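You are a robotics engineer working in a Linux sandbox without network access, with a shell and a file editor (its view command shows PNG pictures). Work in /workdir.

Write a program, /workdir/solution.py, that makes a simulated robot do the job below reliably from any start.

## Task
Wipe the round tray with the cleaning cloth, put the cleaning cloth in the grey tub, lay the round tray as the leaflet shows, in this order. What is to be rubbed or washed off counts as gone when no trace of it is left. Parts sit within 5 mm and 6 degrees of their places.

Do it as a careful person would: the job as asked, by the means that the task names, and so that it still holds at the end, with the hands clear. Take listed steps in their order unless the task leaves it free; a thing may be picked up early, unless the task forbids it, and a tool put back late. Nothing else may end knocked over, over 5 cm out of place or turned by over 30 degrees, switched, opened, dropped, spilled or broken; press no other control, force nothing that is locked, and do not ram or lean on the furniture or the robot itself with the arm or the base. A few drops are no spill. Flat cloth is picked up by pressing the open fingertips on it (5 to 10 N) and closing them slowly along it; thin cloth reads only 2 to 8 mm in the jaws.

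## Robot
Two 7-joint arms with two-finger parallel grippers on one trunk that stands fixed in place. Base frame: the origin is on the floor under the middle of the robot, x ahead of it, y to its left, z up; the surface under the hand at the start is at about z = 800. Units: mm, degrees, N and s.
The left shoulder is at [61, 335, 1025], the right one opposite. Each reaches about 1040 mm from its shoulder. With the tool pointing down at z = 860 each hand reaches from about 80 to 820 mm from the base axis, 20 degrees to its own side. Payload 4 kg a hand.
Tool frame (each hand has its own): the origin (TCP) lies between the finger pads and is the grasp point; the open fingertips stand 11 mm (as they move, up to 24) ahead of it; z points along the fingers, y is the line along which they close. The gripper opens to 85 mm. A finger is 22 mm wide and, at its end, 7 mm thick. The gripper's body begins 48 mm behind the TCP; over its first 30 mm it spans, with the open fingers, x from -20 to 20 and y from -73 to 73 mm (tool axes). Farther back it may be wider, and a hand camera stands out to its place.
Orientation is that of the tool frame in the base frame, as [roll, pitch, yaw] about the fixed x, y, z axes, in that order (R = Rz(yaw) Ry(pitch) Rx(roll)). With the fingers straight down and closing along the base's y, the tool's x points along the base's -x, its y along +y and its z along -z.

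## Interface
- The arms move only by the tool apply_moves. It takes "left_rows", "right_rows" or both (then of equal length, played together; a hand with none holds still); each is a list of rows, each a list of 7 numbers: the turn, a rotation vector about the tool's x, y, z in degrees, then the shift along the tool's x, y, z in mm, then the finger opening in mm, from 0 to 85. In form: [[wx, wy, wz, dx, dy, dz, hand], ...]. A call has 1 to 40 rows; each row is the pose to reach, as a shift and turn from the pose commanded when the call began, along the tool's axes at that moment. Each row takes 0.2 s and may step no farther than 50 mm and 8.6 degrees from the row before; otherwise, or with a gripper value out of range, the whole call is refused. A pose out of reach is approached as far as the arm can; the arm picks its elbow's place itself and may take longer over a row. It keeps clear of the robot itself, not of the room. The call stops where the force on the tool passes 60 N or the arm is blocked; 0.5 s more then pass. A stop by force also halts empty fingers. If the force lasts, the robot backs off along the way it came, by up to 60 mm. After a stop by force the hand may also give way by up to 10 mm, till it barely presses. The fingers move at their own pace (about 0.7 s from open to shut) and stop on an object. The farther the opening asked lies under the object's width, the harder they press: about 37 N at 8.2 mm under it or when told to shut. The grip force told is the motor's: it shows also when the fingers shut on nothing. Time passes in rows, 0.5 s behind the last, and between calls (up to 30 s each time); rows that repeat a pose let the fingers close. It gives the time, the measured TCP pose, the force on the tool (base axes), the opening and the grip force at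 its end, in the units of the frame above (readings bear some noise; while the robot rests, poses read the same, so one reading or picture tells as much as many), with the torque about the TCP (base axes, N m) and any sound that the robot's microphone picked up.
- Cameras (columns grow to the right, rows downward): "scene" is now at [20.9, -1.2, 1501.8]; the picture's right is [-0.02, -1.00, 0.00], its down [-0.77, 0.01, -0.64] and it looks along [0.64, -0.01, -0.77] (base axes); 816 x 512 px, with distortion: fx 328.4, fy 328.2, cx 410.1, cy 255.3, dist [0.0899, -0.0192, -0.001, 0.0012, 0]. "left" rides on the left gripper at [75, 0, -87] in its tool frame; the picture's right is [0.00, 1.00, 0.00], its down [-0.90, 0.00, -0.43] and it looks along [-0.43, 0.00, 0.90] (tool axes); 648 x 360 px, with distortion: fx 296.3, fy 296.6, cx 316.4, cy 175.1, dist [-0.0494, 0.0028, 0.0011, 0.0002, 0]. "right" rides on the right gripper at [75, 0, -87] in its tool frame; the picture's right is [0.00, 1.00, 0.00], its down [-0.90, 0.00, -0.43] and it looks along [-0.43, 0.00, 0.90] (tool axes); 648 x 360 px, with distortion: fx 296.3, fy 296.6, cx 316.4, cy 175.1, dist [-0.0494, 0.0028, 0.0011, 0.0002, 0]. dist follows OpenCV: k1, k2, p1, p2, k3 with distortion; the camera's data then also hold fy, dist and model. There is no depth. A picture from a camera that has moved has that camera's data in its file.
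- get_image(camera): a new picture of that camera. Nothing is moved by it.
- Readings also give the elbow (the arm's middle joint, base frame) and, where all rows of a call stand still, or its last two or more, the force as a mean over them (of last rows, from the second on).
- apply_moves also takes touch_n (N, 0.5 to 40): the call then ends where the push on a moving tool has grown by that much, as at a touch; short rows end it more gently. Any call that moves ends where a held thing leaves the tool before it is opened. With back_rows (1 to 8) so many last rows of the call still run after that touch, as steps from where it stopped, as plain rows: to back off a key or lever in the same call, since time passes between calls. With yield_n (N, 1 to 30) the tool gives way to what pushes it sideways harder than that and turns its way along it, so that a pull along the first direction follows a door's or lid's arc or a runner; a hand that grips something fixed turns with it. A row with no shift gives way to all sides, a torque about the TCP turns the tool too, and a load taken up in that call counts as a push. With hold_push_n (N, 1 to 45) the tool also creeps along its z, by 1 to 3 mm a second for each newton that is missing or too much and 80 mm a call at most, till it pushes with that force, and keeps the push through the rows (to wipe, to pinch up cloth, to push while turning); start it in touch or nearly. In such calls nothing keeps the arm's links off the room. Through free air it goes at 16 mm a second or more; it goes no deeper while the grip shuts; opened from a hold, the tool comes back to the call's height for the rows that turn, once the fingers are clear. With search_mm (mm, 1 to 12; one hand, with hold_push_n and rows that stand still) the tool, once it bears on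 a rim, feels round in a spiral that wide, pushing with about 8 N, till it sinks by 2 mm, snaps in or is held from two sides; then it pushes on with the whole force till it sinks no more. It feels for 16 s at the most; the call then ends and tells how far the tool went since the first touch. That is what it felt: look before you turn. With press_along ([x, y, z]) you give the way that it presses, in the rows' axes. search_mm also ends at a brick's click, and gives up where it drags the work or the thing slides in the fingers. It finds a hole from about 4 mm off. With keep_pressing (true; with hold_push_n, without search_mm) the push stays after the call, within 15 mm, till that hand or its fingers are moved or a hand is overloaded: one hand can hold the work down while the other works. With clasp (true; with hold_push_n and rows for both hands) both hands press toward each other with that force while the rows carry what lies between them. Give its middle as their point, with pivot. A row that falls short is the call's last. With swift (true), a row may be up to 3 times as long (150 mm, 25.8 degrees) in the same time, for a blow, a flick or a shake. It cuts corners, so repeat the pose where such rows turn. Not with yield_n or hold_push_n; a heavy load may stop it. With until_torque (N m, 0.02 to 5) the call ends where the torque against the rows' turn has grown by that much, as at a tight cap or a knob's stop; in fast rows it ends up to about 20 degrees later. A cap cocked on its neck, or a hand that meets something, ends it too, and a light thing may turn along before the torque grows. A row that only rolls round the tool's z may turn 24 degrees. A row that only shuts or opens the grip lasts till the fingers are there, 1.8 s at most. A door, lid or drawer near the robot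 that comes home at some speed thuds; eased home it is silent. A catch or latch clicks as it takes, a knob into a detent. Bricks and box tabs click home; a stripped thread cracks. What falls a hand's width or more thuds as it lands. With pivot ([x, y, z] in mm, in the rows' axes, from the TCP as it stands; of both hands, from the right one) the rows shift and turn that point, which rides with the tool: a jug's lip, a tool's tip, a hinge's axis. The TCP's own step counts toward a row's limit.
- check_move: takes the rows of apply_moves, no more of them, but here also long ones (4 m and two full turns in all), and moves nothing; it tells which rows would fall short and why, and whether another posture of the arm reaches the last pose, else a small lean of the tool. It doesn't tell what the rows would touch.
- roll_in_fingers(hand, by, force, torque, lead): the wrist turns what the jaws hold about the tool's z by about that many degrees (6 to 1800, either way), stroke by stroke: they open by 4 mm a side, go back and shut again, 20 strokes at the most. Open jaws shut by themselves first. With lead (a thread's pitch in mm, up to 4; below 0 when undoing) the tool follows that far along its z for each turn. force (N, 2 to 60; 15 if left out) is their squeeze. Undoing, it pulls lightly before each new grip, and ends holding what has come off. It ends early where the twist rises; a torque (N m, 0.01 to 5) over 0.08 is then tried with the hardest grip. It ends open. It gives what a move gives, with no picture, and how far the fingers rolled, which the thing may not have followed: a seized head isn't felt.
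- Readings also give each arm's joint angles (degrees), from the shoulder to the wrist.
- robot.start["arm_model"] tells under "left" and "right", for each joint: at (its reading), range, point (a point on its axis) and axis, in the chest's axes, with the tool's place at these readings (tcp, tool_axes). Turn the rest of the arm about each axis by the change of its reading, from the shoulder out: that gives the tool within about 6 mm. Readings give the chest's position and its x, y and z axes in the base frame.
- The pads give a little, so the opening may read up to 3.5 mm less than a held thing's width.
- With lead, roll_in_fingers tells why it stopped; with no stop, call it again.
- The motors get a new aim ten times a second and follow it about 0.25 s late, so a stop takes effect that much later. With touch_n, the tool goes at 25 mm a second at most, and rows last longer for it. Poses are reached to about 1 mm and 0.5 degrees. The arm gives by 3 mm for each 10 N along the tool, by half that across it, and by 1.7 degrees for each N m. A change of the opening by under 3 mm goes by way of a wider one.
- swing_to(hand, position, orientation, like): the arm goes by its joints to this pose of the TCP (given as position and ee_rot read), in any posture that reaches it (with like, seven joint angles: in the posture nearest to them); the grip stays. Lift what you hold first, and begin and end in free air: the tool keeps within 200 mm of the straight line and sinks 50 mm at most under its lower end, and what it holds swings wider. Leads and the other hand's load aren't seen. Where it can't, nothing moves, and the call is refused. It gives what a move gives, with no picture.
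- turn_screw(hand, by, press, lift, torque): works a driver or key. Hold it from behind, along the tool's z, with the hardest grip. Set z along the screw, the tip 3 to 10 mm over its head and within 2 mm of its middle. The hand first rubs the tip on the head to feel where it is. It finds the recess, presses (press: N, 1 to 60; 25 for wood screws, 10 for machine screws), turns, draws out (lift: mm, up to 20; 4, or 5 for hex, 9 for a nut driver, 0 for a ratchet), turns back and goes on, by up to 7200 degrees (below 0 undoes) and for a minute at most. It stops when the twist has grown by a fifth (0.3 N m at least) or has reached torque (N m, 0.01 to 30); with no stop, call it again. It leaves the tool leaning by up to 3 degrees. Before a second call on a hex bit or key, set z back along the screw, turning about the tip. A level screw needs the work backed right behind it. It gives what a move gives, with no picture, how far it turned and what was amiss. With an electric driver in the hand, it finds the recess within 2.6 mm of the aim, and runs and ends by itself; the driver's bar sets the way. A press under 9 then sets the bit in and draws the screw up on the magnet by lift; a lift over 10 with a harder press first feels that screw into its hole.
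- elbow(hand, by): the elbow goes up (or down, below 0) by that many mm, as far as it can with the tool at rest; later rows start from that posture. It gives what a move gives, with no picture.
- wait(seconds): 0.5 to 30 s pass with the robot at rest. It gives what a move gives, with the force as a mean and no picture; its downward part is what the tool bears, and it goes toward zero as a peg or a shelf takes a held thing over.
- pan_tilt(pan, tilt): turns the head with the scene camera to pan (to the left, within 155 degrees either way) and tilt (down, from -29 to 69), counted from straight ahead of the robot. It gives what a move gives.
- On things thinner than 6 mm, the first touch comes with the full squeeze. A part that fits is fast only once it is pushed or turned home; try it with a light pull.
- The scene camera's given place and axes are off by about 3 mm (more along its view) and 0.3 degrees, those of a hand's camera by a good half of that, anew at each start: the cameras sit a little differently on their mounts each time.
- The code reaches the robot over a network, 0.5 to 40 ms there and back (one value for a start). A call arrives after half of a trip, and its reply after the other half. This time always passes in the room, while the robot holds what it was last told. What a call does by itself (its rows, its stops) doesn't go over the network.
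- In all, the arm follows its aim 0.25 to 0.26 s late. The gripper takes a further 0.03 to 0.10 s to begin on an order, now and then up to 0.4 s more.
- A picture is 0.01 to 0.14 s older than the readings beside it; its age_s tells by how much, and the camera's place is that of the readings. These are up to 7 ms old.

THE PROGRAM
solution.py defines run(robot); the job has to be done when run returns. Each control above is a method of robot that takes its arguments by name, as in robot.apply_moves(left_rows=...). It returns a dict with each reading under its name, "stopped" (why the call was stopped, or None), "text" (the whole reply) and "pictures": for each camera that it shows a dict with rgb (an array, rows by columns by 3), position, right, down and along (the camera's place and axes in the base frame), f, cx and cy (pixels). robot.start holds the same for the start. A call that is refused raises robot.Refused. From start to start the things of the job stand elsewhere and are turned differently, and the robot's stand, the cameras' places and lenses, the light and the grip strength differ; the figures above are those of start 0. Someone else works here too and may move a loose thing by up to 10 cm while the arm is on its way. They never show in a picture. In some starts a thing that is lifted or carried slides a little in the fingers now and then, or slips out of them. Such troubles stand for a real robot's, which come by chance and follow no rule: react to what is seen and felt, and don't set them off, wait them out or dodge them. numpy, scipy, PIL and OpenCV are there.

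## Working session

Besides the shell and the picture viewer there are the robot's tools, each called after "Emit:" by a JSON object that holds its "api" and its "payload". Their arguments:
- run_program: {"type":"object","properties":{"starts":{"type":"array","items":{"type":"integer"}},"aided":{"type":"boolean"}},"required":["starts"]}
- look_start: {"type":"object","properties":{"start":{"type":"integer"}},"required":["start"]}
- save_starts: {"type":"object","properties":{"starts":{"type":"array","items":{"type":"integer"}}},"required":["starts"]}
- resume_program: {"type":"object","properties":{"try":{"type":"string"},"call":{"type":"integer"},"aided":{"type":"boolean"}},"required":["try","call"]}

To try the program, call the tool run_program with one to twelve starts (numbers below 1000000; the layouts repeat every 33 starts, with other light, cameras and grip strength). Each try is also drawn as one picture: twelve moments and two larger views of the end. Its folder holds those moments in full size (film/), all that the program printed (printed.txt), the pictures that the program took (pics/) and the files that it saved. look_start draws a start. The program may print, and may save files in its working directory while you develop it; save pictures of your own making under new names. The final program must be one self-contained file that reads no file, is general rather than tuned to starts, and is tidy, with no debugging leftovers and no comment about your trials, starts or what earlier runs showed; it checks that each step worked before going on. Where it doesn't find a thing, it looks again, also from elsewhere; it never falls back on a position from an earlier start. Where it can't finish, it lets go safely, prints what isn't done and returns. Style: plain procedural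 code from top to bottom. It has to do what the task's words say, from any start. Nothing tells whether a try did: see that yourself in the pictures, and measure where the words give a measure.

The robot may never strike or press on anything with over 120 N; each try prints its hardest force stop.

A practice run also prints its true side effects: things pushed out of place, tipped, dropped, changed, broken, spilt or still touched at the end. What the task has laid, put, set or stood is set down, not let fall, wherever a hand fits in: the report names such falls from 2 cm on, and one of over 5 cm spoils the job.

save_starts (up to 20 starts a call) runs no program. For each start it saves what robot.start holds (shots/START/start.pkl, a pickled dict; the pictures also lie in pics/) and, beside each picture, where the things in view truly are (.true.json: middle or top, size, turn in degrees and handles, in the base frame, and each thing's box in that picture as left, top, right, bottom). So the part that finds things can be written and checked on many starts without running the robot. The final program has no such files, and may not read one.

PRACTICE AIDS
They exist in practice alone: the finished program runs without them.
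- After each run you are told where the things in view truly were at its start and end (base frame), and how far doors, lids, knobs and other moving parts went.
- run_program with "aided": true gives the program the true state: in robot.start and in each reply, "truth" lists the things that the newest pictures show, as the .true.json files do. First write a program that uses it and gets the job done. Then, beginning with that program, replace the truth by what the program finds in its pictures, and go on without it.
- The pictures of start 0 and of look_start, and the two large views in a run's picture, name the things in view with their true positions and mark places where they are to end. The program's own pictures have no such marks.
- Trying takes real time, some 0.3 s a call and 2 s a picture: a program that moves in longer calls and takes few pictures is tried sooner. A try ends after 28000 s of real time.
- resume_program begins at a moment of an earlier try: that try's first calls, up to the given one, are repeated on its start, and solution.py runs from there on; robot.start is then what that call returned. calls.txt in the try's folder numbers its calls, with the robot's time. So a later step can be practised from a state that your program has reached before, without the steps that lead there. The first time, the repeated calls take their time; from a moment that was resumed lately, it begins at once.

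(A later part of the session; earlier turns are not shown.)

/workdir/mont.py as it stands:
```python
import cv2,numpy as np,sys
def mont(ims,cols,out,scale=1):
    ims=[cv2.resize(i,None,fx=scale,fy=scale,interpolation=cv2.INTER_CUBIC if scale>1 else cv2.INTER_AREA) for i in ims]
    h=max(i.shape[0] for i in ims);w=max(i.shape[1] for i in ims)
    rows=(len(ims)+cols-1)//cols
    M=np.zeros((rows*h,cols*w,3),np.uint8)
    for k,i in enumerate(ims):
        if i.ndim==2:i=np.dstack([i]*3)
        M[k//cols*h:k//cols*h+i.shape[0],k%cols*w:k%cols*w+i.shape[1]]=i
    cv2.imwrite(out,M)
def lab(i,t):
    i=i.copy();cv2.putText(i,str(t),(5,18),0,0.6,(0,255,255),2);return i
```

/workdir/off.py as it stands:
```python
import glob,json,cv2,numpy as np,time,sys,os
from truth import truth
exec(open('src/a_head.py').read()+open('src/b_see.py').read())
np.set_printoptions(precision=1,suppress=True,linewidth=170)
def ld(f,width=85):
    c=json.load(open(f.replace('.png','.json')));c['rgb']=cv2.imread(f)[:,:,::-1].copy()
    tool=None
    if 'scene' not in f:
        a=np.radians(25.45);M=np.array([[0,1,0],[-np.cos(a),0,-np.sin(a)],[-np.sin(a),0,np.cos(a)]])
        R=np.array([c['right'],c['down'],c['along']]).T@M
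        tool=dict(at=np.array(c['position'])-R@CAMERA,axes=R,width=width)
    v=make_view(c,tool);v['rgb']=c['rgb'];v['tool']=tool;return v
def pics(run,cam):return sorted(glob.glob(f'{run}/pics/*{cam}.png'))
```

```bash
cd /workdir && time python t4.py $(seq 0 32)
```

```text
 0 ja t30 c30 h68|co t15 c7 h62|co t15 c6 h54|L>diP t0 c10 h55|di t22 c10 h50|li t0 c25 h87|be t15 c27 h60|be t22 c11 h60|so t0 c7 h45|19s
 1 ja t15 c17 h68|co t8 c15 h44|co t15 c19 h44|di t8 c5 h45|li t30 c28 h87|be t15 c28 h60|be t22 c26 h60|so t0 c7 h45|7s
 2 ja t30 c30 h68|co t8 c8 h44|co t8 c8 h44|di t0 c5 h45|li t0 c28 h87|be t8 c30 h60|be t15 c18 h60|L>so t0 c6 h29|so t0 c7 h45|15s
 3 ja t0 c13 h68|co t8 c7 h60|co t8 c5 h60|di t0 c5 h50|li t0 c26 h87|be t8 c30 h60|be t8 c11 h60|so t0 c7 h45|19s
 4 ja t8 c16 h73|co t8 c17 h44|co t8 c8 h44|di t0 c17 h45|li t0 c29 h87|be t15 c30 h60|be t15 c18 h60|so t0 c7 h45|12s
 5 ja t0 c28 h68|co t22 c8 h44|co t15 c6 h44|di t0 c5 h45|li t15 c29 h87|be t15 c27 h60|be t22 c11 h60|so t0 c7 h45|15s
 6 co t15 c7 h62|co t22 c7 h69|diP t0 c30 h44|L>ja t0 c16 h64|ja t0 c16 h93|li t15 c12 h87|be t15 c25 h60|be t22 c11 h60|so t0 c7 h45|18s
 7 ja t8 c19 h68|co t15 c12 h44|co t22 c7 h44|di t0 c5 h62|li t22 c13 h87|be t8 c30 h60|be t15 c18 h60|so t0 c7 h45|10s
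 8 ja t8 c29 h68|co t8 c17 h49|co t8 c5 h49|L>diP t0 c8 h43|di t0 c8 h45|li t0 c18 h87|be t22 c30 h60|be t15 c18 h60|so t0 c7 h52|11s
 9 ja t8 c18 h68|co t8 c24 h44|co t22 c6 h44|di t0 c5 h45|li t0 c23 h87|be t30 c30 h60|be t15 c18 h60|L>so t8 c7 h29|so t0 c7 h45|12s
10 ja t0 c25 h81|co t30 c7 h67|co t8 c28 h57|di t0 c5 h60|li t0 c17 h87|be t8 c30 h60|be t15 c29 h60|so t30 c9 h45|12s
11 ja t30 c20 h68|co t15 c15 h44|co t30 c6 h44|L>diP t0 c7 h28|di t0 c8 h70|be t15 c29 h60|be t22 c16 h60|so t22 c9 h45|L>li t0 c15 h36|li t0 c15 h87|11s
12 ja t8 c19 h68|co t8 c14 h44|co t30 c4 h44|di t0 c3 h45|li t0 c17 h87|be t8 c30 h60|be t15 c18 h60|L>so t0 c7 h29|so t0 c7 h45|13s
13 ja t15 c25 h68|co t15 c9 h49|co t15 c6 h49|di t0 c6 h50|li t0 c17 h87|be t15 c30 h60|be t22 c11 h60|so t0 c7 h45|13s
14 ja t15 c21 h69|co t8 c11 h66|co t22 c5 h45|L>di t15 c7 h107|di t22 c10 h57|li t15 c13 h87|be t15 c30 h60|be t22 c26 h60|so t8 c7 h45|11s
15 ja t30 c15 h68|co t15 c13 h44|di t22 c5 h64|L>co t0 c14 h28|co t30 c14 h67|li t15 c16 h87|be t15 c30 h60|be t22 c16 h60|so t22 c9 h45|10s
16 ja t0 c30 h68|co t8 c10 h57|di t0 c5 h45|co t15 c4 h53|li t30 c25 h87|be t8 c30 h60|be t15 c18 h60|L>so t8 c7 h29|so t0 c7 h52|14s
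17 co t15 c12 h62|L>ja t0 c29 h73|ja t0 c29 h68|L>coP t0 c9 h24|co t15 c9 h44|L>di t0 c5 h66|di t0 c18 h60|li t15 c16 h87|be t15 c30 h60|be t22 c16 h60|L>so t0 c7 h29|so t0 c7 h45|35s
18 ja t15 c30 h68|co t8 c7 h44|co t15 c7 h44|L>di t0 c12 h29|di t15 c12 h48|li t22 c13 h87|be t15 c30 h60|be t22 c26 h60|so t0 c7 h45|10s
19 ja t30 c30 h68|co t15 c10 h48|co t22 c24 h44|di t0 c5 h45|li t0 c12 h87|be t22 c30 h60|be t22 c12 h60|so t22 c8 h45|10s
20 ja t8 c13 h126|co t15 c13 h102|co t8 c8 h102|di t22 c4 h103|li t8 c18 h114|be t8 c30 h60|be t15 c18 h60|so t0 c7 h45|12s
21 ja t0 c17 h68|co t15 c11 h44|co t22 c6 h44|L>di t0 c12 h29|di t0 c12 h56|li t0 c30 h87|be t15 c30 h60|be t22 c11 h60|R>so t0 c6 h29|so t0 c7 h45|18s
22 ja t22 c27 h69|co t15 c9 h45|co t15 c5 h45|di t0 c5 h46|li t0 c27 h87|be t15 c27 h60|be t22 c11 h60|so t0 c7 h45|9s
23 ja t15 c12 h73|co t8 c7 h49|co t8 c5 h49|di t15 c4 h50|li t0 c30 h87|be t8 c30 h60|be t15 c18 h60|so t0 c7 h45|11s
24 ja t8 c30 h69|co t8 c7 h45|co t15 c6 h45|di t0 c5 h60|li t0 c15 h87|be t8 c30 h60|be t8 c11 h60|so t0 c7 h45|13s
25 ja t30 c30 h73|co t8 c7 h57|co t8 c5 h56|di t0 c5 h50|li t0 c20 h87|be t8 c30 h60|be t15 c29 h60|so t0 c7 h45|14s
26 ja t8 c19 h69|co t22 c10 h45|co t8 c5 h106|di t0 c5 h46|li t0 c26 h87|be t8 c30 h60|be t15 c18 h60|so t0 c7 h45|9s
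27 co t8 c22 h44|co t22 c4 h44|di t0 c5 h50|L>ja t0 c18 h52|ja t8 c18 h68|li t0 c21 h87|be t22 c30 h60|be t15 c18 h60|so t0 c7 h45|14s
28 ja t22 c19 h73|co t15 c24 h44|di t0 c5 h45|co t30 c3 h44|li t0 c30 h87|be t15 c30 h60|be t22 c11 h60|so t0 c7 h45|14s
29 ja t15 c13 h68|co t15 c9 h44|co t15 c6 h54|L>di t0 c8 h41|di t0 c8 h50|li t0 c17 h87|be t15 c30 h60|be t22 c11 h60|so t0 c7 h45|11s
30 ja t30 c30 h68|co t8 c8 h46|co t8 c5 h44|di t0 c5 h45|li t8 c13 h87|be t8 c30 h60|be t15 c18 h60|so t0 c6 h45|12s
31 co t15 c10 h45|co t15 c4 h45|di t15 c5 h46|L>ja t0 c25 h52|ja t0 c25 h69|li t8 c20 h87|be t15 c30 h60|so t8 c16 h45|L>be t0 c16 h44|be t22 c16 h60|13s
32 ja t30 c22 h73|co t8 c14 h60|di t8 c5 h50|L>coP t0 c19 h28|co t15 c19 h49|li t0 c26 h87|be t15 c30 h60|be t22 c26 h60|so t0 c7 h45|15s
[498.2  51.8  23.9]
real	3m54.434s
user	4m23.846s
sys	1m37.984s
```

```bash
cd /workdir && ls && wc -l src/*.py
```

```text
base.py
build.sh
cam.py
drop.py
drops.py
e1.py
e2.py
e3.py
e4.py
ed.py
errs.py
exp_swing.py
fk.py
geo.py
grips.py
lay.py
leaf.py
lg.py
lib0.py
lidset.py
log.txt
m1.py
mont.py
moved.py
off.py
pics
runs
sh.py
shots
solution.py
src
src_v1
src_v2
src_v3
src_v4
start0
summ.py
t1.py
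t10.py
t11.py
t12.py
t13.py
t14.py
t15.py
t16.py
t2.py
t3.py
t4.py
t5.py
t6.py
t7.py
t8.py
t9.py
truth.py
v
x1.py
x2.py
   67 src/a_head.py
  286 src/b_see.py
  147 src/c_move.py
  202 src/d_plan.py
  257 src/e_find.py
  156 src/f_wipe.py
  215 src/g_lay.py
   67 src/z_dev.py
 1397 total
```

```bash
cd /workdir && cat src/a_head.py src/b_see.py
```

```text
"""Wipe the round tray, put the cloth in the grey tub and lay the tray as the leaflet shows."""
from itertools import product

import cv2
import numpy as np
from scipy import fft
from scipy.ndimage import map_coordinates
from scipy.sparse import csgraph, csr_matrix
from scipy.spatial import cKDTree
from scipy.spatial.transform import Rotation

UP = np.array([0.0, 0.0, 1.0])
COUNTER = 800.0
CAMERA = np.array([75.0, 0.0, -87.0])
SHOULDER = {"left": np.array([61.0, 335.0, 1025.0]), "right": np.array([61.0, -335.0, 1025.0])}

# Weights on log(R, G, B): an edge counts where this mix falls from the inside to the outside.
# Glare on the steel can outshine the white parts, so a CONTRAST edge counts either way.
DARK, CONTRAST = (-0.33, -0.33, -0.33), (0.33, 0.33, 0.33)
TEAL, NOT_TEAL = (-2.0, 1.3, 0.7), (2.0, -1.3, -0.7)
LEMON, GOLD = (-1.4, 2.3, -0.8), (0.3, 0.7, -1.0)
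RED, BLUE, PINK = (2.4, -2.0, -0.3), (-1.0, -0.2, 1.2), (1.0, -1.6, 0.6)
FAINT, CLEAR = 0.35, 0.55

# Half length, half width, corner radius and height of each kind of thing.
SHAPE = {
    "tray": (151, 151, 151, 30), "steel": (185, 100, 12, 14), "tub": (105, 75, 14, 55),
    "coaster": (31.3, 31.3, 31.3, 11.3), "beaker": (28.8, 28.8, 28.8, 88), "jar": (27, 27, 27, 60),
    "lid": (27, 27, 27, 31), "dish": (40, 28, 7, 12.7), "soap": (30, 20, 3, 22),
}
BEAKER_TAPER = 4.3
# The edges that a thing shows: inset from its outline, height over its foot, colour.
EDGES = {
    "tray": [(1.5, 29, DARK)],
    "steel": [(0, 13, BLUE)],
    "tub": [(0, 55, BLUE), (3.5, 55, DARK)],
    "coaster": [(0.2, 11, CONTRAST), (3.6, 11, DARK)],
    "beaker": [(0, 88, TEAL), (3, 88, NOT_TEAL)],
    "jar": [(0, 60, CONTRAST), (3.5, 60, DARK)],
    "lid": [(-0.2, 10.5, RED), (19, 30, GOLD)],
    "dish": [(0, 12.7, CONTRAST), (4, 12.7, DARK)],
    "soap": [(0.2, 19.5, LEMON)],
}
# Ways to grip a part: offset along the closing line, that line's direction in the part's frame, width,
# height of the contact and of the fingertips. The narrow ones pinch a wall.
GRIPS = {
    "coaster": [(0, None, 62.6, 7, 2), (28.5, None, 5.5, 9, 5.7), (-28.5, None, 5.5, 9, 5.7)],
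    "beaker": [(0, None, 57.6, 84, 62)],
    "jar": [(0, None, 54, 45, 26)],
    "lid": [(0, None, 17.7, 23, 13)],
    "soap": [(0, 90, 40, 17, 11), (0, 0, 60, 17, 11)],
    "dish": [(0, 90, 56, 8, 2), (38, 0, 4, 9, 5.7), (-38, 0, 4, 9, 5.7), (26, 90, 4, 9, 5.7), (-26, 90, 4, 9, 5.7)],
}
FALLEN_GRIP = (0, None, 55.5, 62, 45)
# The leaflet's plan, stage by stage: kind and place from the round tray's middle.
LEAFLET = [
    [("jar", -50, -55), ("coaster", 50, -46), ("coaster", 50, 46), ("dish", -50, 40)],
    [("lid", -50, -55), ("beaker", 50, -46), ("beaker", 50, 46), ("soap", -50, 40)],
]
LEAFLET_YAW = -90.0
# What a part rests on when it is laid, and how far over that thing's foot.
RESTS_ON = {"lid": "jar", "soap": "dish", "beaker": "coaster"}
SEAT = {"lid": 52.7, "soap": 5.0, "beaker": 5.0}
PARTS = ["lid", "soap", "beaker", "beaker", "dish", "jar", "coaster", "coaster"]
FLOOR = {"tray": 5.0, "steel": 4.0, "tub": 4.0}
TRAVEL = 940.0
PARK = {"left": np.array([330.0, 640.0, 1120.0, 0.0, 18.0]), "right": np.array([470.0, -470.0, 1080.0, -15.0, 0.0])}


# ---------------------------------------------------------------- geometry

def about_z(yaw):
    return Rotation.from_euler("z", yaw, degrees=True).as_matrix()


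def wrap(angle, period=360.0):
    return (angle + period / 2) % period - period / 2


def is_round(kind):
    return SHAPE[kind][0] == SHAPE[kind][2]


def thing(kind, foot, yaw=0.0, lean=(0, 0, 0)):
    """The foot is the middle of a thing's underside, its lean a rotation vector; an upset thing leans or is perched."""
    return {"kind": kind, "foot": np.array(foot, float), "yaw": float(yaw), "lean": np.array(lean, float), "upset": False}


def axes_of(item):
    return Rotation.from_rotvec(item["lean"], degrees=True).as_matrix() @ about_z(item["yaw"])


def has_fallen(item):
    return item["kind"] == "beaker" and np.linalg.norm(item["lean"]) > 55


def on_its_side(middle, heading):
    """A beaker that lies with its mouth toward a heading."""
    beaker = thing("beaker", middle, 0, about_z(heading) @ [0, 87, 0])
    return dict(beaker, foot=middle - axes_of(beaker) @ UP * SHAPE["beaker"][3] / 2, upset=True)


def top_of(item):
    """The middle of the edge by which a thing is mainly seen."""
    return item["foot"] + axes_of(item) @ UP * EDGES[item["kind"]][0][1]


def middle_of(item):
    return (item["foot"] + top_of(item)) / 2


def outline(kind, inset=0.0, count=64):
    """Points along a thing's outline in its own frame, and their outward normals."""
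    a, b, r = SHAPE[kind][:3]
    if is_round(kind):
        t = np.linspace(0, 2 * np.pi, count, endpoint=False)
        normals = np.c_[np.cos(t), np.sin(t), 0 * t]
        return normals * (r - inset), normals
    points, normals = [], []
    for along, out, half, far in ((0, 1, a, b), (1, 0, b, a)):
        for s in np.linspace(r - half, half - r, round(count / 2 * half / (a + b))):
            for side in (-1, 1):
                normals.append(side * np.eye(3)[out])
                points.append(s * np.eye(3)[along] + (far - inset) * normals[-1])
    return np.array(points), np.array(normals)


def skin(item):
    """Points on a thing's underside and round its top."""
    edge = outline(item["kind"], count=32)[0]
    return item["foot"] + np.r_[edge, edge[::2] / 2, edge[::2] + SHAPE[item["kind"]][3] * UP] @ axes_of(item).T


def beside(item, points):
    """Level distance of points from a thing's outline, below zero inside it."""
    a, b, r = SHAPE[item["kind"]][:3]
    q = np.abs((points - item["foot"]) @ about_z(item["yaw"]))[..., :2] - [a - r, b - r]
    return np.linalg.norm(np.maximum(q, 0), axis=-1) + np.minimum(q.max(axis=-1), 0) - r


def apart(item, other):
    """Level distance between two things."""
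    return np.linalg.norm((item["foot"] - other["foot"])[:2])


def askew(item, other):
    """The turn between two things, as far as their shape shows it."""
    return 0.0 if is_round(item["kind"]) else wrap(item["yaw"] - other["yaw"], 180)


def fingertip(opening):
    """How far the fingertips stand ahead of the TCP."""
    return np.interp(opening, [10, 25, 40, 55, 70, 85], [24.2, 23.8, 22.5, 20.1, 16.3, 11.0])


def finger_sections(opening):
    """Cuts through one finger from its tip back: half width, inner and outer side, z."""
    tip, inner = fingertip(opening), opening / 2
    return np.array([(11, inner, inner + 7, tip), (11, inner, inner + 13, tip - 7),
                     (14, inner, inner + 16, tip - 39), (15, inner - 3, inner + 34, tip - 45),
                     (20, 0, 68, -85)])


# ---------------------------------------------------------------- seeing

def project(view, points):
    """Pixel columns and rows of points in the base frame."""
    q = (points - view["position"]) @ view["axes"].T
    x, y = q[..., 0] / np.maximum(q[..., 2], 1), q[..., 1] / np.maximum(q[..., 2], 1)
    k1, k2, p1, p2, k3 = view["dist"]
    r2 = np.minimum(x * x + y * y, 3)
    gain = 1 + r2 * (k1 + r2 * (k2 + r2 * k3))
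    return (view["f"] * (x * gain + 2 * p1 * x * y + p2 * (r2 + 2 * x * x)) + view["cx"],
            view["fy"] * (y * gain + p1 * (r2 + 2 * y * y) + 2 * p2 * x * y) + view["cy"])


def make_view(picture, tool=None, shift=(0, 0, 0)):
    """A picture ready for matching; "free" marks the pixels that the fingers do not hide."""
    u, _, v = np.linalg.svd(np.array([picture["right"], picture["down"], picture["along"]], float))
    view = {key: picture[key] for key in ("f", "cx", "cy")}
    view.update(axes=u @ v, position=np.array(picture["position"], float) + shift,
                fy=picture.get("fy", picture["f"]), dist=picture.get("dist", [0] * 5))
    view["log"] = cv2.GaussianBlur(np.log(np.asarray(picture["rgb"], np.float32) + 20), (0, 0), 0.6)
    free = np.zeros(view["log"].shape[:2], np.uint8)
    free[3:-3, 3:-3] = 1
    if tool is not None:
        cuts = finger_sections(tool["width"])
        for side in (-1, 1):
            for pair in (cuts[:3], cuts[2:4], [cuts[3], (18, 25, 68, -55)]):
                corners = np.array([(sx * x, side * y, z) for x, y0, y1, z in pair
                                    for y in (y0, y1) for sx in (-1, 1)])
                pixels = np.transpose(project(view, tool["at"] + corners @ tool["axes"].T))
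                cv2.fillConvexPoly(free, cv2.convexHull(pixels.astype(np.int32)), 0)
        free = cv2.erode(free, np.ones((7, 7), np.uint8))
    view["free"] = free.astype(np.float32)
    return view


def mix(view, colour):
    if colour not in view:
        view[colour] = view["log"] @ np.float32(colour)
    return view[colour]


def plan_grid(middle, half, step):
    xs, ys = (np.arange(-round(h / step), round(h / step) + 1) * step for h in half)
    return np.stack(np.meshgrid(middle[0] + xs, middle[1] + ys, [0.0], indexing="ij"), -1)[:, :, 0]


def from_above(view, image, grid, z):
    """The picture as it would lie on the level plane at height z."""
    u, v = project(view, grid + z * UP)
    return cv2.remap(image, u.astype(np.float32), v.astype(np.float32), cv2.INTER_LINEAR)


def search(kind, views, middle, half, z, count=1):
    """The places within middle +- half where the views best show a thing of this kind."""
    size = SHAPE[kind][0] if is_round(kind) else np.hypot(*SHAPE[kind][:2])
    step = 1.5 if size < 60 else 3.0
    pad = int(size / step) + 2
    grid = plan_grid(middle, np.add(half, pad * step), step)
    padded = [fft.next_fast_len(n) for n in grid.shape[:2]]
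    inner = np.s_[:grid.shape[0] - 2 * pad, :grid.shape[1] - 2 * pad]

    def stencil(inset, yaw, power):
        points, normals = (p @ about_z(yaw).T for p in outline(kind, inset, 160))
        marks = np.zeros(padded, np.complex64)
        values = (-normals[:, 0] - 1j * normals[:, 1]) ** power if power else 1
        np.add.at(marks, tuple(np.round(points[:, :2] / step + pad).astype(int).T), values)
        return fft.fft2(marks).conj() / len(points) / len(EDGES[kind])

    slopes, seen = [], 0
    for view in views:
        pixel = np.linalg.norm(view["position"] - [*middle[:2], z]) / view["f"]
        slopes.append([])
        for inset, height, colour in EDGES[kind]:
            image = cv2.GaussianBlur(mix(view, colour), (0, 0), max(0.3, 0.4 * step / pixel))
            flat, free = (from_above(view, i, grid, z + height) for i in (image, view["free"]))
            dx, dy = np.gradient(flat * np.float32(max(1, pixel / step)))
            slope = (dx + 1j * dy) / np.sqrt(dx * dx + dy * dy + 0.03 ** 2)
            slopes[-1].append(fft.fft2(free * slope ** (1 + (colour == CONTRAST)), padded))
            seen = seen + fft.ifft2(fft.fft2(free, padded) * stencil(inset, 0, 0)).real[inner]
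    yaws = [0.0] if is_round(kind) else np.arange(-180, 0, np.degrees(2.5 * step / size))
    slack = cv2.getStructuringElement(cv2.MORPH_ELLIPSE, (2 * round(4.5 / step) + 1,) * 2)
    maps = []
    for yaw in yaws:
        stencils = [stencil(inset, yaw, 1 + (colour == CONTRAST)) for inset, _, colour in EDGES[kind]]
        matches = [fft.ifft2(sum(f * s for f, s in zip(fields, stencils))).real[inner] for fields in slopes]
        maps.append(sum(0.2 * m + 0.8 * cv2.dilate(m.copy(), slack) for m in matches))
    best = np.max(maps, axis=0) / np.maximum(cv2.dilate(seen, slack), 0.5 if len(views) == 1 else 1.3)
    turn, grid, found = np.argmax(maps, axis=0), grid[pad:-pad, pad:-pad], []
    for _ in range(count):
        cell = np.unravel_index(best.argmax(), best.shape)
        found.append(dict(thing(kind, grid[cell] + z * UP, yaws[turn[cell]]), score=float(best[cell])))
        best[np.linalg.norm(grid - grid[cell], axis=2) < 25] = -1
    return found


def edges_seen(item, eyes):
    """Colour, points and outward normals of the edges that show from the eyes, in the frame of a thing's top."""
    kind = item["kind"]
    if has_fallen(item):
        facing = eyes * [1, 1, 0] / np.linalg.norm(eyes[..., :2], axis=-1, keepdims=True)
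        sideways, t = np.cross(UP, facing), np.linspace(-0.9, 0.9, 16)[:, None]
        rings = [(t, side * sideways, side * sideways) for side in (-1, 1)]
        rings += [(end, facing * np.sqrt(1 - t * t) + sideways * t, end * UP + 0 * facing) for end in (-1, 1)]
        return [(TEAL, out * (SHAPE[kind][0] + BEAKER_TAPER * (along - 1) / 2) + UP * SHAPE[kind][3] * (along - 1) / 2, normals)
                for along, out, normals in rings]
    edges = []
    for inset, height, colour in EDGES[kind]:
        points, normals = outline(kind, inset, 72)
        if colour == LEMON:  # a block's outline runs along its foot on the sides that face the camera
            height = np.where(((eyes - points) * normals).sum(axis=2, keepdims=True) > 0, 3, height)
        edges.append((colour, points + (height - EDGES[kind][0][1]) * UP, normals))
    return edges


def edge_scores(item, views, changes, gap):
    """How well the edges fit for each change (x, y, z, lean about x, lean about y, yaw) of a thing."""
    leaned = Rotation.from_rotvec(item["lean"] + changes[:, 3:] * [1, 1, 0], degrees=True)
    turns = (leaned * Rotation.from_rotvec(np.outer(item["yaw"] + changes[:, 5], UP), degrees=True)).as_matrix()
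    places = top_of(item) + changes[:, None, :3]
    total, seen = 0, 0
    for view in views:
        step = gap * np.linalg.norm(view["position"] - top_of(item)) / view["f"]
        edges = edges_seen(item, (view["position"] - places) @ turns)
        for colour, points, normals in edges:
            pairs = np.reshape([-step, step], (2, 1, 1, 1)) * normals + points
            u, v = project(view, pairs @ turns.transpose(0, 2, 1) + places)
            inside, outside = map_coordinates(mix(view, colour), [v, u], order=1)
            free = map_coordinates(view["free"], [v[1], u[1]], order=1)
            fall = np.tanh((inside - outside) / 0.25)
            total = total + (np.maximum(fall, -0.6 * fall * (colour == CONTRAST)) * free).mean(axis=1)
            seen = seen + free.mean(axis=1)
    return total / np.maximum(seen, 0.3 * len(edges))


def changed(item, change):
    """A thing after such a change, which turns it about the middle of its top."""
    result = thing(item["kind"], item["foot"], item["yaw"] + change[5], item["lean"] + [*change[3:5], 0])
    result["foot"] += top_of(item) + change[:3] - top_of(result)
    return result


def refine(item, views, spread):
    """Fit a thing's edges closely; spread gives the doubt in x, y, z, lean about x and y, and yaw."""
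    spread = np.array(spread, float) * [1, 1, 1, 1, 1, not is_round(item["kind"])] + 1e-4
    random = np.random.default_rng(0)
    mean, cover = np.zeros(6), np.eye(6)
    for gap in np.geomspace(2.0, 0.9, 14):
        draws = random.multivariate_normal(mean, cover, 240)
        merit = edge_scores(item, views, draws * spread, gap) - 0.002 * (draws ** 2).sum(axis=1)
        best = draws[np.argsort(-merit)[:30]]
        cover = 0.3 * cover + 0.7 * (best - mean).T @ (best - mean) / len(best)
        mean = best.mean(axis=0)
    return dict(changed(item, mean * spread), score=float(edge_scores(item, views, mean[None] * spread, 1.2)[0]))


def fit_freely(guesses, views):
    """The best fit near any of the guesses, with height and lean left free."""
    random, starts = np.random.default_rng(0), []
    for guess in guesses:
        changes = random.normal(size=(3000, 6)) * [3.5, 3.5, 5, 22, 22, 10 * (not is_round(guess["kind"]))]
        scores = edge_scores(guess, views, changes, 2.2)
        starts += [(scores[index], changed(guess, changes[index])) for index in np.argsort(-scores)[:2]]
    fits = [refine(start, views, (2, 2, 3.5, 7, 7, 4)) for _, start in sorted(starts, key=lambda pair: -pair[0])[:4]]
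    return refine(best_of(fits), views, (1, 1, 1.5, 4, 4, 2))


def search_fallen(views, spots):
    """The best fit of a beaker on its side, about the one among the spots that is most teal in all views."""
    teal = np.full(len(spots), np.inf)
    for view in views:
        image = cv2.GaussianBlur(mix(view, TEAL) - np.median(mix(view, TEAL)), (0, 0), 4)
        shade, free = (map_coordinates(i, project(view, spots)[::-1], order=1) for i in (image, view["free"]))
        teal = np.where(free > 0.9, np.minimum(teal, shade), teal)
    middle = spots[np.nan_to_num(teal, posinf=0).argmax()]
    shifts, guesses = np.random.default_rng(0).normal(size=(500, 6)) * [13, 13, 8, 0, 0, 0], []
    for beaker in [on_its_side(middle, heading) for heading in range(0, 360, 20)]:
        scores = edge_scores(beaker, views, shifts, 5)
        guesses.append(dict(changed(beaker, shifts[scores.argmax()]), score=scores.max()))
    index = np.argmax([guess["score"] for guess in guesses])
    return dict(fit_freely([guesses[index], guesses[index - len(guesses) // 2]], views), upset=True)


def best_of(fits):
    return max(fits, key=lambda fit: fit["score"])


def along_ray(item, view, z):
    """The thing's foot if it stands at height z and still shows at the same spot in the view."""
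    ray = top_of(item) - view["position"]
    return item["foot"] + ray * (z - item["foot"][2]) / ray[2]
```

```bash
cd /workdir && cat src/c_move.py src/d_plan.py
```

```text
# ---------------------------------------------------------------- moving
# A pose is (x, y, z, heading, tilt): the heading is the side the camera is on, the tilt swings the fingers to it.

def tool_axes(pose):
    return Rotation.from_euler("xyz", pose[..., [4, 4, 3]] * [0, -1, 1] + [180, 0, 0], degrees=True).as_matrix()


def at_height(pose, z):
    return np.r_[pose[:2], z, pose[3:]]


def raised(pose, by):
    return at_height(pose, pose[2] + by)


def bearing(hand, point):
    return np.degrees(np.arctan2(point[..., 1] - SHOULDER[hand][1], point[..., 0] - SHOULDER[hand][0]))


def in_reach(hand, pose, nearest=280):
    stretch = np.linalg.norm(pose[..., :3] - 309.5 * tool_axes(pose)[..., 2] - SHOULDER[hand], axis=-1)
    return (nearest < stretch) & (stretch < 712) & (np.abs(pose[..., 3] - bearing(hand, pose)) < 120)


def note(job, reply):
    for hand in SHOULDER:
        if hand + "_position" in reply:
            arm = job[hand]
            axes = Rotation.from_euler("xyz", reply[hand + "_ee_rot"], degrees=True).as_matrix()
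            heading = arm["pose"][3] + wrap(np.degrees(np.arctan2(axes[0, 1], -axes[1, 1])) - arm["pose"][3])
            arm.update(at=np.array(reply[hand + "_position"], float), axes=axes, width=reply[hand + "_width"])
            arm["pose"] = np.r_[arm["at"], heading, np.degrees(np.arcsin(axes[2, 0]))]
    return reply.get("stopped")


def move(job, hand, stops, step=45.0, rest=0, **options):
    """Go through the stops along straight lines; gives the reason if the arm was stopped."""
    arm = job[hand]
    poses = [arm["pose"]]
    for stop in stops:
        way = stop - poses[-1]
        count = int(max(np.linalg.norm(way[:3]) / step, np.linalg.norm(way[3:]) / 7.5)) + 1
        poses += list(poses[-1] + np.outer(np.arange(1, count + 1) / count, way))
    poses = poses[1:] + poses[-1:] * rest
    for batch in np.array_split(poses, (len(poses) + 23) // 24):
        rows = np.c_[Rotation.from_matrix(arm["axes"].T @ tool_axes(batch)).as_rotvec(degrees=True),
                     (batch[:, :3] - arm["at"]) @ arm["axes"]]
        lead = int(max(np.linalg.norm(rows[0, :3]) / 8.5, np.linalg.norm(rows[0, 3:]) / 49)) + 1
        rows = [[*row, arm["opening"]] for row in np.r_[np.outer(np.arange(1, lead) / lead, rows[0]), rows].tolist()]
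        arm["pose"][3] = batch[len(batch) // 2][3]
        stopped = note(job, job["robot"].apply_moves(**{hand + "_rows": rows}, **options))
        if stopped:
            return stopped
        if np.linalg.norm(arm["pose"] - batch[-1]) > 20 and "hold_push_n" not in options:
            return "the arm fell short"
    return None


def settle(job, hand, pose):
    """Take out what error is left after a move."""
    for _ in range(2):
        error = job[hand]["pose"] - pose
        if np.abs(error[:3]).max() < 1.1 and np.abs(error[3:]).max() < 0.7 or move(job, hand, [pose], touch_n=6):
            return


def set_opening(job, hand, *openings, **options):
    rows = [[0.0] * 6 + [float(opening)] for opening in np.clip(openings, 0, 85)]
    job[hand]["opening"] = rows[-1][6]
    return note(job, job["robot"].apply_moves(**{hand + "_rows": rows}, **options))


def let_go(job, hand, opening):
    job[hand]["load"] = None
    set_opening(job, hand, *np.linspace(job[hand]["width"], opening, 3)[1:], opening)
    move(job, hand, [raised(job[hand]["pose"], 40)], step=15)


def set_out(job, hand, pose, opening):
    """Lift an empty hand over the top of everything on the counter, with the other one out of its way."""
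    arm, other = job[hand], "left" if hand == "right" else "right"
    if pose is not PARK[hand] and np.linalg.norm(job[other]["at"] - PARK[other][:3]) > 150:
        park(job, other)
    if arm["at"][2] < TRAVEL - 15:
        move(job, hand, [at_height(arm["pose"], TRAVEL)])
    arm["opening"] = float(opening)


def swing(job, hand, pose):
    """Take an empty hand to a high pose by the joints, which also brings the arm into its plain posture."""
    arm, side, ahead = job[hand], 1 if hand == "right" else -1, float(bearing(hand, pose))
    set_out(job, hand, pose, 85)
    move(job, hand, [np.r_[0.7 * arm["at"][:2] + 0.3 * pose[:2], max(arm["at"][2], 1040), arm["pose"][3:]]])
    try:
        reply = job["robot"].swing_to(
            hand=hand, position=pose[:3].tolist(), like=[side * ahead, 25, 0, 80, 0, 70, side * (float(pose[3]) - ahead)],
            orientation=Rotation.from_matrix(tool_axes(pose)).as_euler("xyz", degrees=True).tolist())
        arm["pose"][3] = pose[3]
        note(job, reply)
    except job["robot"].Refused:
        move(job, hand, [pose])


def travel(job, hand, pose, opening=85.0):
    """Take an empty hand to a pose from above; false if it does not get there."""
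    above = at_height(pose, max(pose[2], TRAVEL))
    for _ in range(2):
        set_out(job, hand, pose, opening)
        if not move(job, hand, [above], rest=1) and np.linalg.norm(job[hand]["pose"] - above) < 8:
            return pose[2] >= TRAVEL or not move(job, hand, [pose], touch_n=4)
        swing(job, hand, PARK[hand])
    return False


def park(job, hand):
    if np.linalg.norm(job[hand]["pose"] - PARK[hand]) > 10:
        swing(job, hand, PARK[hand])


def snap(job, camera):
    picture = job["robot"].get_image(camera=camera)["pictures"][camera]
    if camera == "scene":
        return make_view(picture, shift=job["scene shift"])
    arm = job[camera]
    return make_view(picture, arm, arm["axes"] @ arm["camera shift"])


def viewpoint(hand, point, distance, turn=0.0):
    """A pose from which the hand's camera looks down on a point, with the wrist well off the shoulder if it can be."""
    stances = (20, 20), (10, 0), (0, -30), (30, 50), (40, 100), (0, -90), (50, 150)
    for nearest, (tilt, back) in product((370, 280), stances):
        pose = np.r_[point[:2], point[2] + distance, bearing(hand, point) + turn, tilt]
        pose[:3] -= tool_axes(pose) @ CAMERA + about_z(pose[3]) @ [back, 0, 0]
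        pose[2] = max(pose[2], TRAVEL)
        if in_reach(hand, pose, nearest):
            return pose
    return None


def look_at(job, hand, point, distance=235.0, turn=0.0):
    for other_way in (0, 45, -45):
        pose = viewpoint(hand, point, distance, turn + other_way)
        if pose is not None and travel(job, hand, pose):
            return snap(job, hand)
    raise RuntimeError(f"the {hand} hand cannot look at {np.round(point)}")


# ---------------------------------------------------------------- planning

def hand_points(opening):
    """Points on the outside of the hand, in the tool frame."""
    cuts = finger_sections(opening)
    cuts = np.concatenate([np.linspace(a, b, n) for a, b, n in zip(cuts, cuts[1:], (2, 5, 2, 5))])
    points = [(sx * x, side * y, z) for x, y0, y1, z in cuts for y in np.linspace(y0, y1, 3)
              for sx in (-1, -0.33, 0.33, 1) for side in (-1, 1)]
    for x0, x1, y, z in ((-20, 20, 22, -48), (-55, -20, 15, -82), (62, 97, 14, -84), (-38, 38, 38, -100),
                         (-45, 77, 50, -142), (-45, 45, 45, -190)):
        points += [(x, side * y, z) for x in np.linspace(x0, x1, 4) for side in (-1, 0, 1)]
    return np.array(points)


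def gaps_to(item, points):
    """How far points are beside a thing, and how far over it; trays and the tub are hollow."""
    out = beside(item, points)
    over = points[..., 2] - item["foot"][2] - SHAPE[item["kind"]][3]
    if item["kind"] == "tray":
        over = over - np.minimum(out + 5, 0)
    if item["kind"] in FLOOR:
        out = np.maximum(out, -out - {"tray": 30, "steel": 5, "tub": 12}[item["kind"]])
    return out, over


def clearance(things, points):
    return min([30.0] + [np.maximum(*gaps_to(item, points)).min() for item in things])


def others(job, part, place):
    """What stands in the way at a place: all but the part itself and what it rests on there."""
    return [job[kind] for kind in FLOOR] + [
        other for other in job["parts"] if other is not part and other is not support(job, place)]


def grip_pose(item, grip, heading, tilt):
    """The hand's pose for a grip; the tilt counts from the thing's own upright."""
    offset, _, width, contact, tips = grip
    upright, slant = axes_of(item)[:, 2], np.radians(min(abs(tilt), 45))
    pose = np.r_[item["foot"] + contact * upright, heading,
                 tilt - np.degrees(np.arctan2(upright @ about_z(heading)[:, 0], upright[2]))]
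    _, across, ahead = tool_axes(pose).T
    reach = (contact - tips - 11 * np.sin(slant)) / np.cos(slant) - fingertip(width)
    pose[:3] += offset * (across - upright * (across @ upright)) + reach * ahead
    return pose


def rate_poses(job, hand, part, place, grip, heading, tilt):
    """Merit, clearance, pose and opening for the hand that holds the part at a place."""
    pose = grip_pose(place, grip, heading, tilt)
    top = max(TRAVEL, pose[2] - place["foot"][2] + COUNTER + 115)
    if abs(pose[4]) > 58 or not (in_reach(hand, pose) and in_reach(hand, at_height(pose, top))):
        return []
    axes, near = tool_axes(pose), [item for item in others(job, part, place) if beside(item, pose[:3]) < 170]
    failures = sum(np.linalg.norm((pose - failed) * [1, 1, 1, 0.4, 1]) < 12 for failed in job["failed grips"])
    cost = ((heading - bearing(hand, pose)) / 80) ** 2 + 4 * failures + 40 * abs(axes[:, 1] @ axes_of(place)[:, 2])
    clear, rated = 30.0, []
    for gap in (3, 5.5, 9):
        opening = min(85.0, grip[2] + 2 * gap)
        clear = min(clear, clearance(near, pose[:3] + hand_points(opening) @ axes.T))
        if clear > 1:
            merit = min(clear, 7) + 2 * min(clear, 3) + 0.4 * min(clear, gap) + 0.03 * clear - cost
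            rated.append((merit, clear, pose, opening))
    return rated


def best_pose(job, hand, part, place, grip, side, tilt, turns=(0,)):
    """The best rated way to have the part in this grip at a place, or None."""
    rated, ahead = [], bearing(hand, place["foot"])
    leaning = np.degrees(np.arctan2(-place["lean"][0], place["lean"][1]))
    all_round = leaning + np.arange(0, 360, 180 if has_fallen(place) else 12)
    for turned in [dict(place, yaw=place["yaw"] + turn) for turn in turns]:
        for heading in all_round if side is None else [turned["yaw"] + grip[1] + side]:
            rated += rate_poses(job, hand, part, turned, grip, ahead + wrap(heading - ahead), tilt)
    return max(rated, key=lambda rating: rating[0], default=None)


def plan_transfer(job, hand, part, goal):
    """The best way for one hand to take a part to a goal, or None."""
    best, kind = None, part["kind"]
    if clearance(others(job, part, goal), skin(goal)) < 1:
        return None
    for grip in [FALLEN_GRIP] if has_fallen(part) else GRIPS[kind]:
        pinch = grip[2] < 10
        tilts = np.outer([-1, 1], [35, 45, 55, 75, 90, 105, 120]).flat if has_fallen(part) else (0, 8, 15, 22, 30)
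        for side, tilt in product([None] if is_round(kind) else [90, -90], (0, 6) if pinch else tilts):
            take = best_pose(job, hand, part, part, grip, side, tilt)
            put = take and best_pose(job, hand, part, goal, grip, side, tilt, (0, 180) if kind == "dish" else (0,))
            if put:
                merit = take[0] + put[0] - max(abs(take[2][4]), abs(put[2][4])) / 10 - 10 * (pinch or has_fallen(goal))
                if best is None or merit > best["merit"]:
                    best = {"merit": merit, "clear": min(take[1], put[1]), "hand": hand, "part": part, "goal": goal,
                            "grip": grip, "tilt": tilt, "take": take[2], "wide": take[3], "put": put[2], "loose": put[3]}
    return best


def in_basin(job, points, margin):
    """The basin is an oval to the left of the round tray."""
    return np.linalg.norm((points - job["tray"]["foot"] - [60, 400, 0])[..., :2] / np.add([200, 245], margin), axis=-1) < 1


def overlap(plan):
    """How far the fingers reach down over the part, and so how far it can slide without leaving them."""
    return SHAPE[plan["part"]["kind"]][3] - plan["grip"][4]


def plan_route(job, plan, start, end, extra):
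    """Stops from one pose to over another that keep the held part low, round tall things and off the basin."""
    part, take, steel = plan["part"], plan["take"], job["steel"]["foot"]
    margin = max(14, overlap(plan) + 4) + extra
    corners = np.array([start[:2], end[:2], steel[:2] - 60, steel[:2] + [150, 130]])
    spots = plan_grid((corners.min(axis=0) + corners.max(axis=0)) / 2, np.ptp(corners, axis=0) / 2 + 12, 12)
    spots = np.r_[[start[:2], end[:2]], spots.reshape(-1, 3)[:, :2]]
    gone, left = (np.linalg.norm(spots - pose[:2], axis=1) + 0.1 for pose in (start, end))
    poses = start + np.outer(gone / (gone + left), end - start)
    poses[:, :3] = np.c_[spots, np.zeros(len(spots))]
    held = (skin(part) - take[:3]) @ tool_axes(take)
    points = poses[:, None, :3] + np.r_[held, hand_points(plan["grip"][2])] @ tool_axes(poses).transpose(0, 2, 1)
    hang, wide = -points[..., 2].min(axis=1), np.minimum(14 + extra, 0.8 + 0.3 * np.minimum(gone, left))
    poses[:, 2] = COUNTER + FLOOR["tray"] + margin + hang
    risk = 1.0 + 50 * in_basin(job, poses[:, :3], 35) + 20 * (beside(job["tub"], poses[:, :3]) < 10)
    for item in [job[kind] for kind in FLOOR] + [other for other in job["parts"] if other is not part]:
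        near = beside(item, poses[:, :3]) < 150
        out, over = gaps_to(item, points[near])
        poses[near, 2] = np.maximum(poses[near, 2], np.where(out < wide[near, None], margin - over, 0).max(axis=1))
        risk[near] += 3 * (out[:, :len(held)].min(axis=1) < 0)
    risk += ((poses[:, 2] - hang - COUNTER - margin + 14) / 25) ** 2 + 1000 * ~in_reach(plan["hand"], poses)
    a, b = cKDTree(spots).query_pairs(28, output_type="ndarray").T
    costs = (np.linalg.norm(spots[a] - spots[b], axis=1) + 2) * np.maximum(risk[a], risk[b])
    onward = csgraph.dijkstra(csr_matrix((costs, (a, b)), shape=(len(spots),) * 2), False, 1, True)[1]
    chain = [0]
    while chain[-1] != 1:
        chain.append(onward[chain[-1]])
    stops = poses[chain]
    way = np.r_[0, np.cumsum(np.linalg.norm(np.diff(stops[:, :2], axis=0), axis=1))]
    stops[:, 2] = (stops[:, 2] - np.maximum(np.abs(way - way[:, None]) - 28, 0)).max(axis=1)
    return [*stops, at_height(end, max(end[2], stops[-1, 2]))]


def free_places(job, part):
    """The roomiest spots on the steel tray for setting a part down in between."""
    steel, size = job["steel"], SHAPE[part["kind"]][0]
    spots = plan_grid((0, 0), np.array(SHAPE["steel"][:2]) - size - 20, 8).reshape(-1, 3)
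    spots = steel["foot"] + spots @ about_z(steel["yaw"]).T + FLOOR["steel"] * UP
    room = np.min([beside(item, spots) for item in job["parts"]] + [8 - 2 * beside(steel, spots) - size], axis=0) - size
    worth = np.minimum(room, 45) - np.linalg.norm(spots - SHOULDER["right"], axis=1) / 40
    places = []
    while len(places) < 5 and room[worth.argmax()] > 10 and worth.max() > -100:
        places.append(spots[worth.argmax()])
        worth[np.linalg.norm(spots - places[-1], axis=1) < 45] = -100
    yaws = [0] if is_round(part["kind"]) else LEAFLET_YAW + np.array([0, 45, -45, 90, -90])
    lying = [on_its_side(spot + (size - BEAKER_TAPER / 2) * UP, bearing("right", spot) + turn)
             for spot in places for turn in (90, -90, 135, -135) if has_fallen(part)]
    return [thing(part["kind"], spot, yaw) for spot in places for yaw in yaws] + lying


def plan_relay(job, part, goal=None):
    """The best way to set a part aside where the right hand can take it on to its goal, or at least stand it up."""
    best, floor = None, COUNTER + FLOOR["steel"]
    for place in free_places(job, part):
        kept = dict(part)
        part.update(place)
        upright = thing(part["kind"], np.r_[middle_of(place)[:2], floor], place["yaw"])
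        onward = plan_transfer(job, "right", part, goal or upright)
        part.update(kept)
        for hand in ("right", "left") if onward else ():
            plan = plan_transfer(job, hand, part, place)
            if plan:
                plan.update(merit=plan["merit"] + onward["merit"], clear=min(plan["clear"], onward["clear"]))
                best = plan if best is None or plan["merit"] > best["merit"] else best
        if best and best["clear"] > 6:
            break
    return best


def plan_next(job, goals, spare):
    """Choose the next transfer: straight to a goal if it can be, else a relay, else clear a neighbour away."""
    pairs = [(part, goal) for goal in goals for part in spare if part["kind"] == goal["kind"]]
    pairs.sort(key=lambda pair: apart(*pair) if apart(*pair) < 30 else 30)
    for part in [part for part in spare if part["upset"]] + [on_top(job, part) for part, _ in pairs]:
        plan = part and plan_relay(job, part)
        if plan:
            return plan
    best = None
    for relay in (False, True):
        for part, goal in pairs:
            plan = plan_relay(job, part, goal) if relay else plan_transfer(job, "right", part, goal)
            if plan and (best is None or plan["clear"] > best["clear"]):
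                best = plan
                if best["clear"] > 4:
                    return best
        if best and best["clear"] > 2:
            return best
    for part, goal in pairs:
        for other in sorted(spare, key=lambda item: beside(item, part["foot"])):
            if other is not part and min(beside(other, part["foot"]), beside(other, goal["foot"])) < 80:
                plan = plan_relay(job, other)
                if plan:
                    return plan
    return best
```

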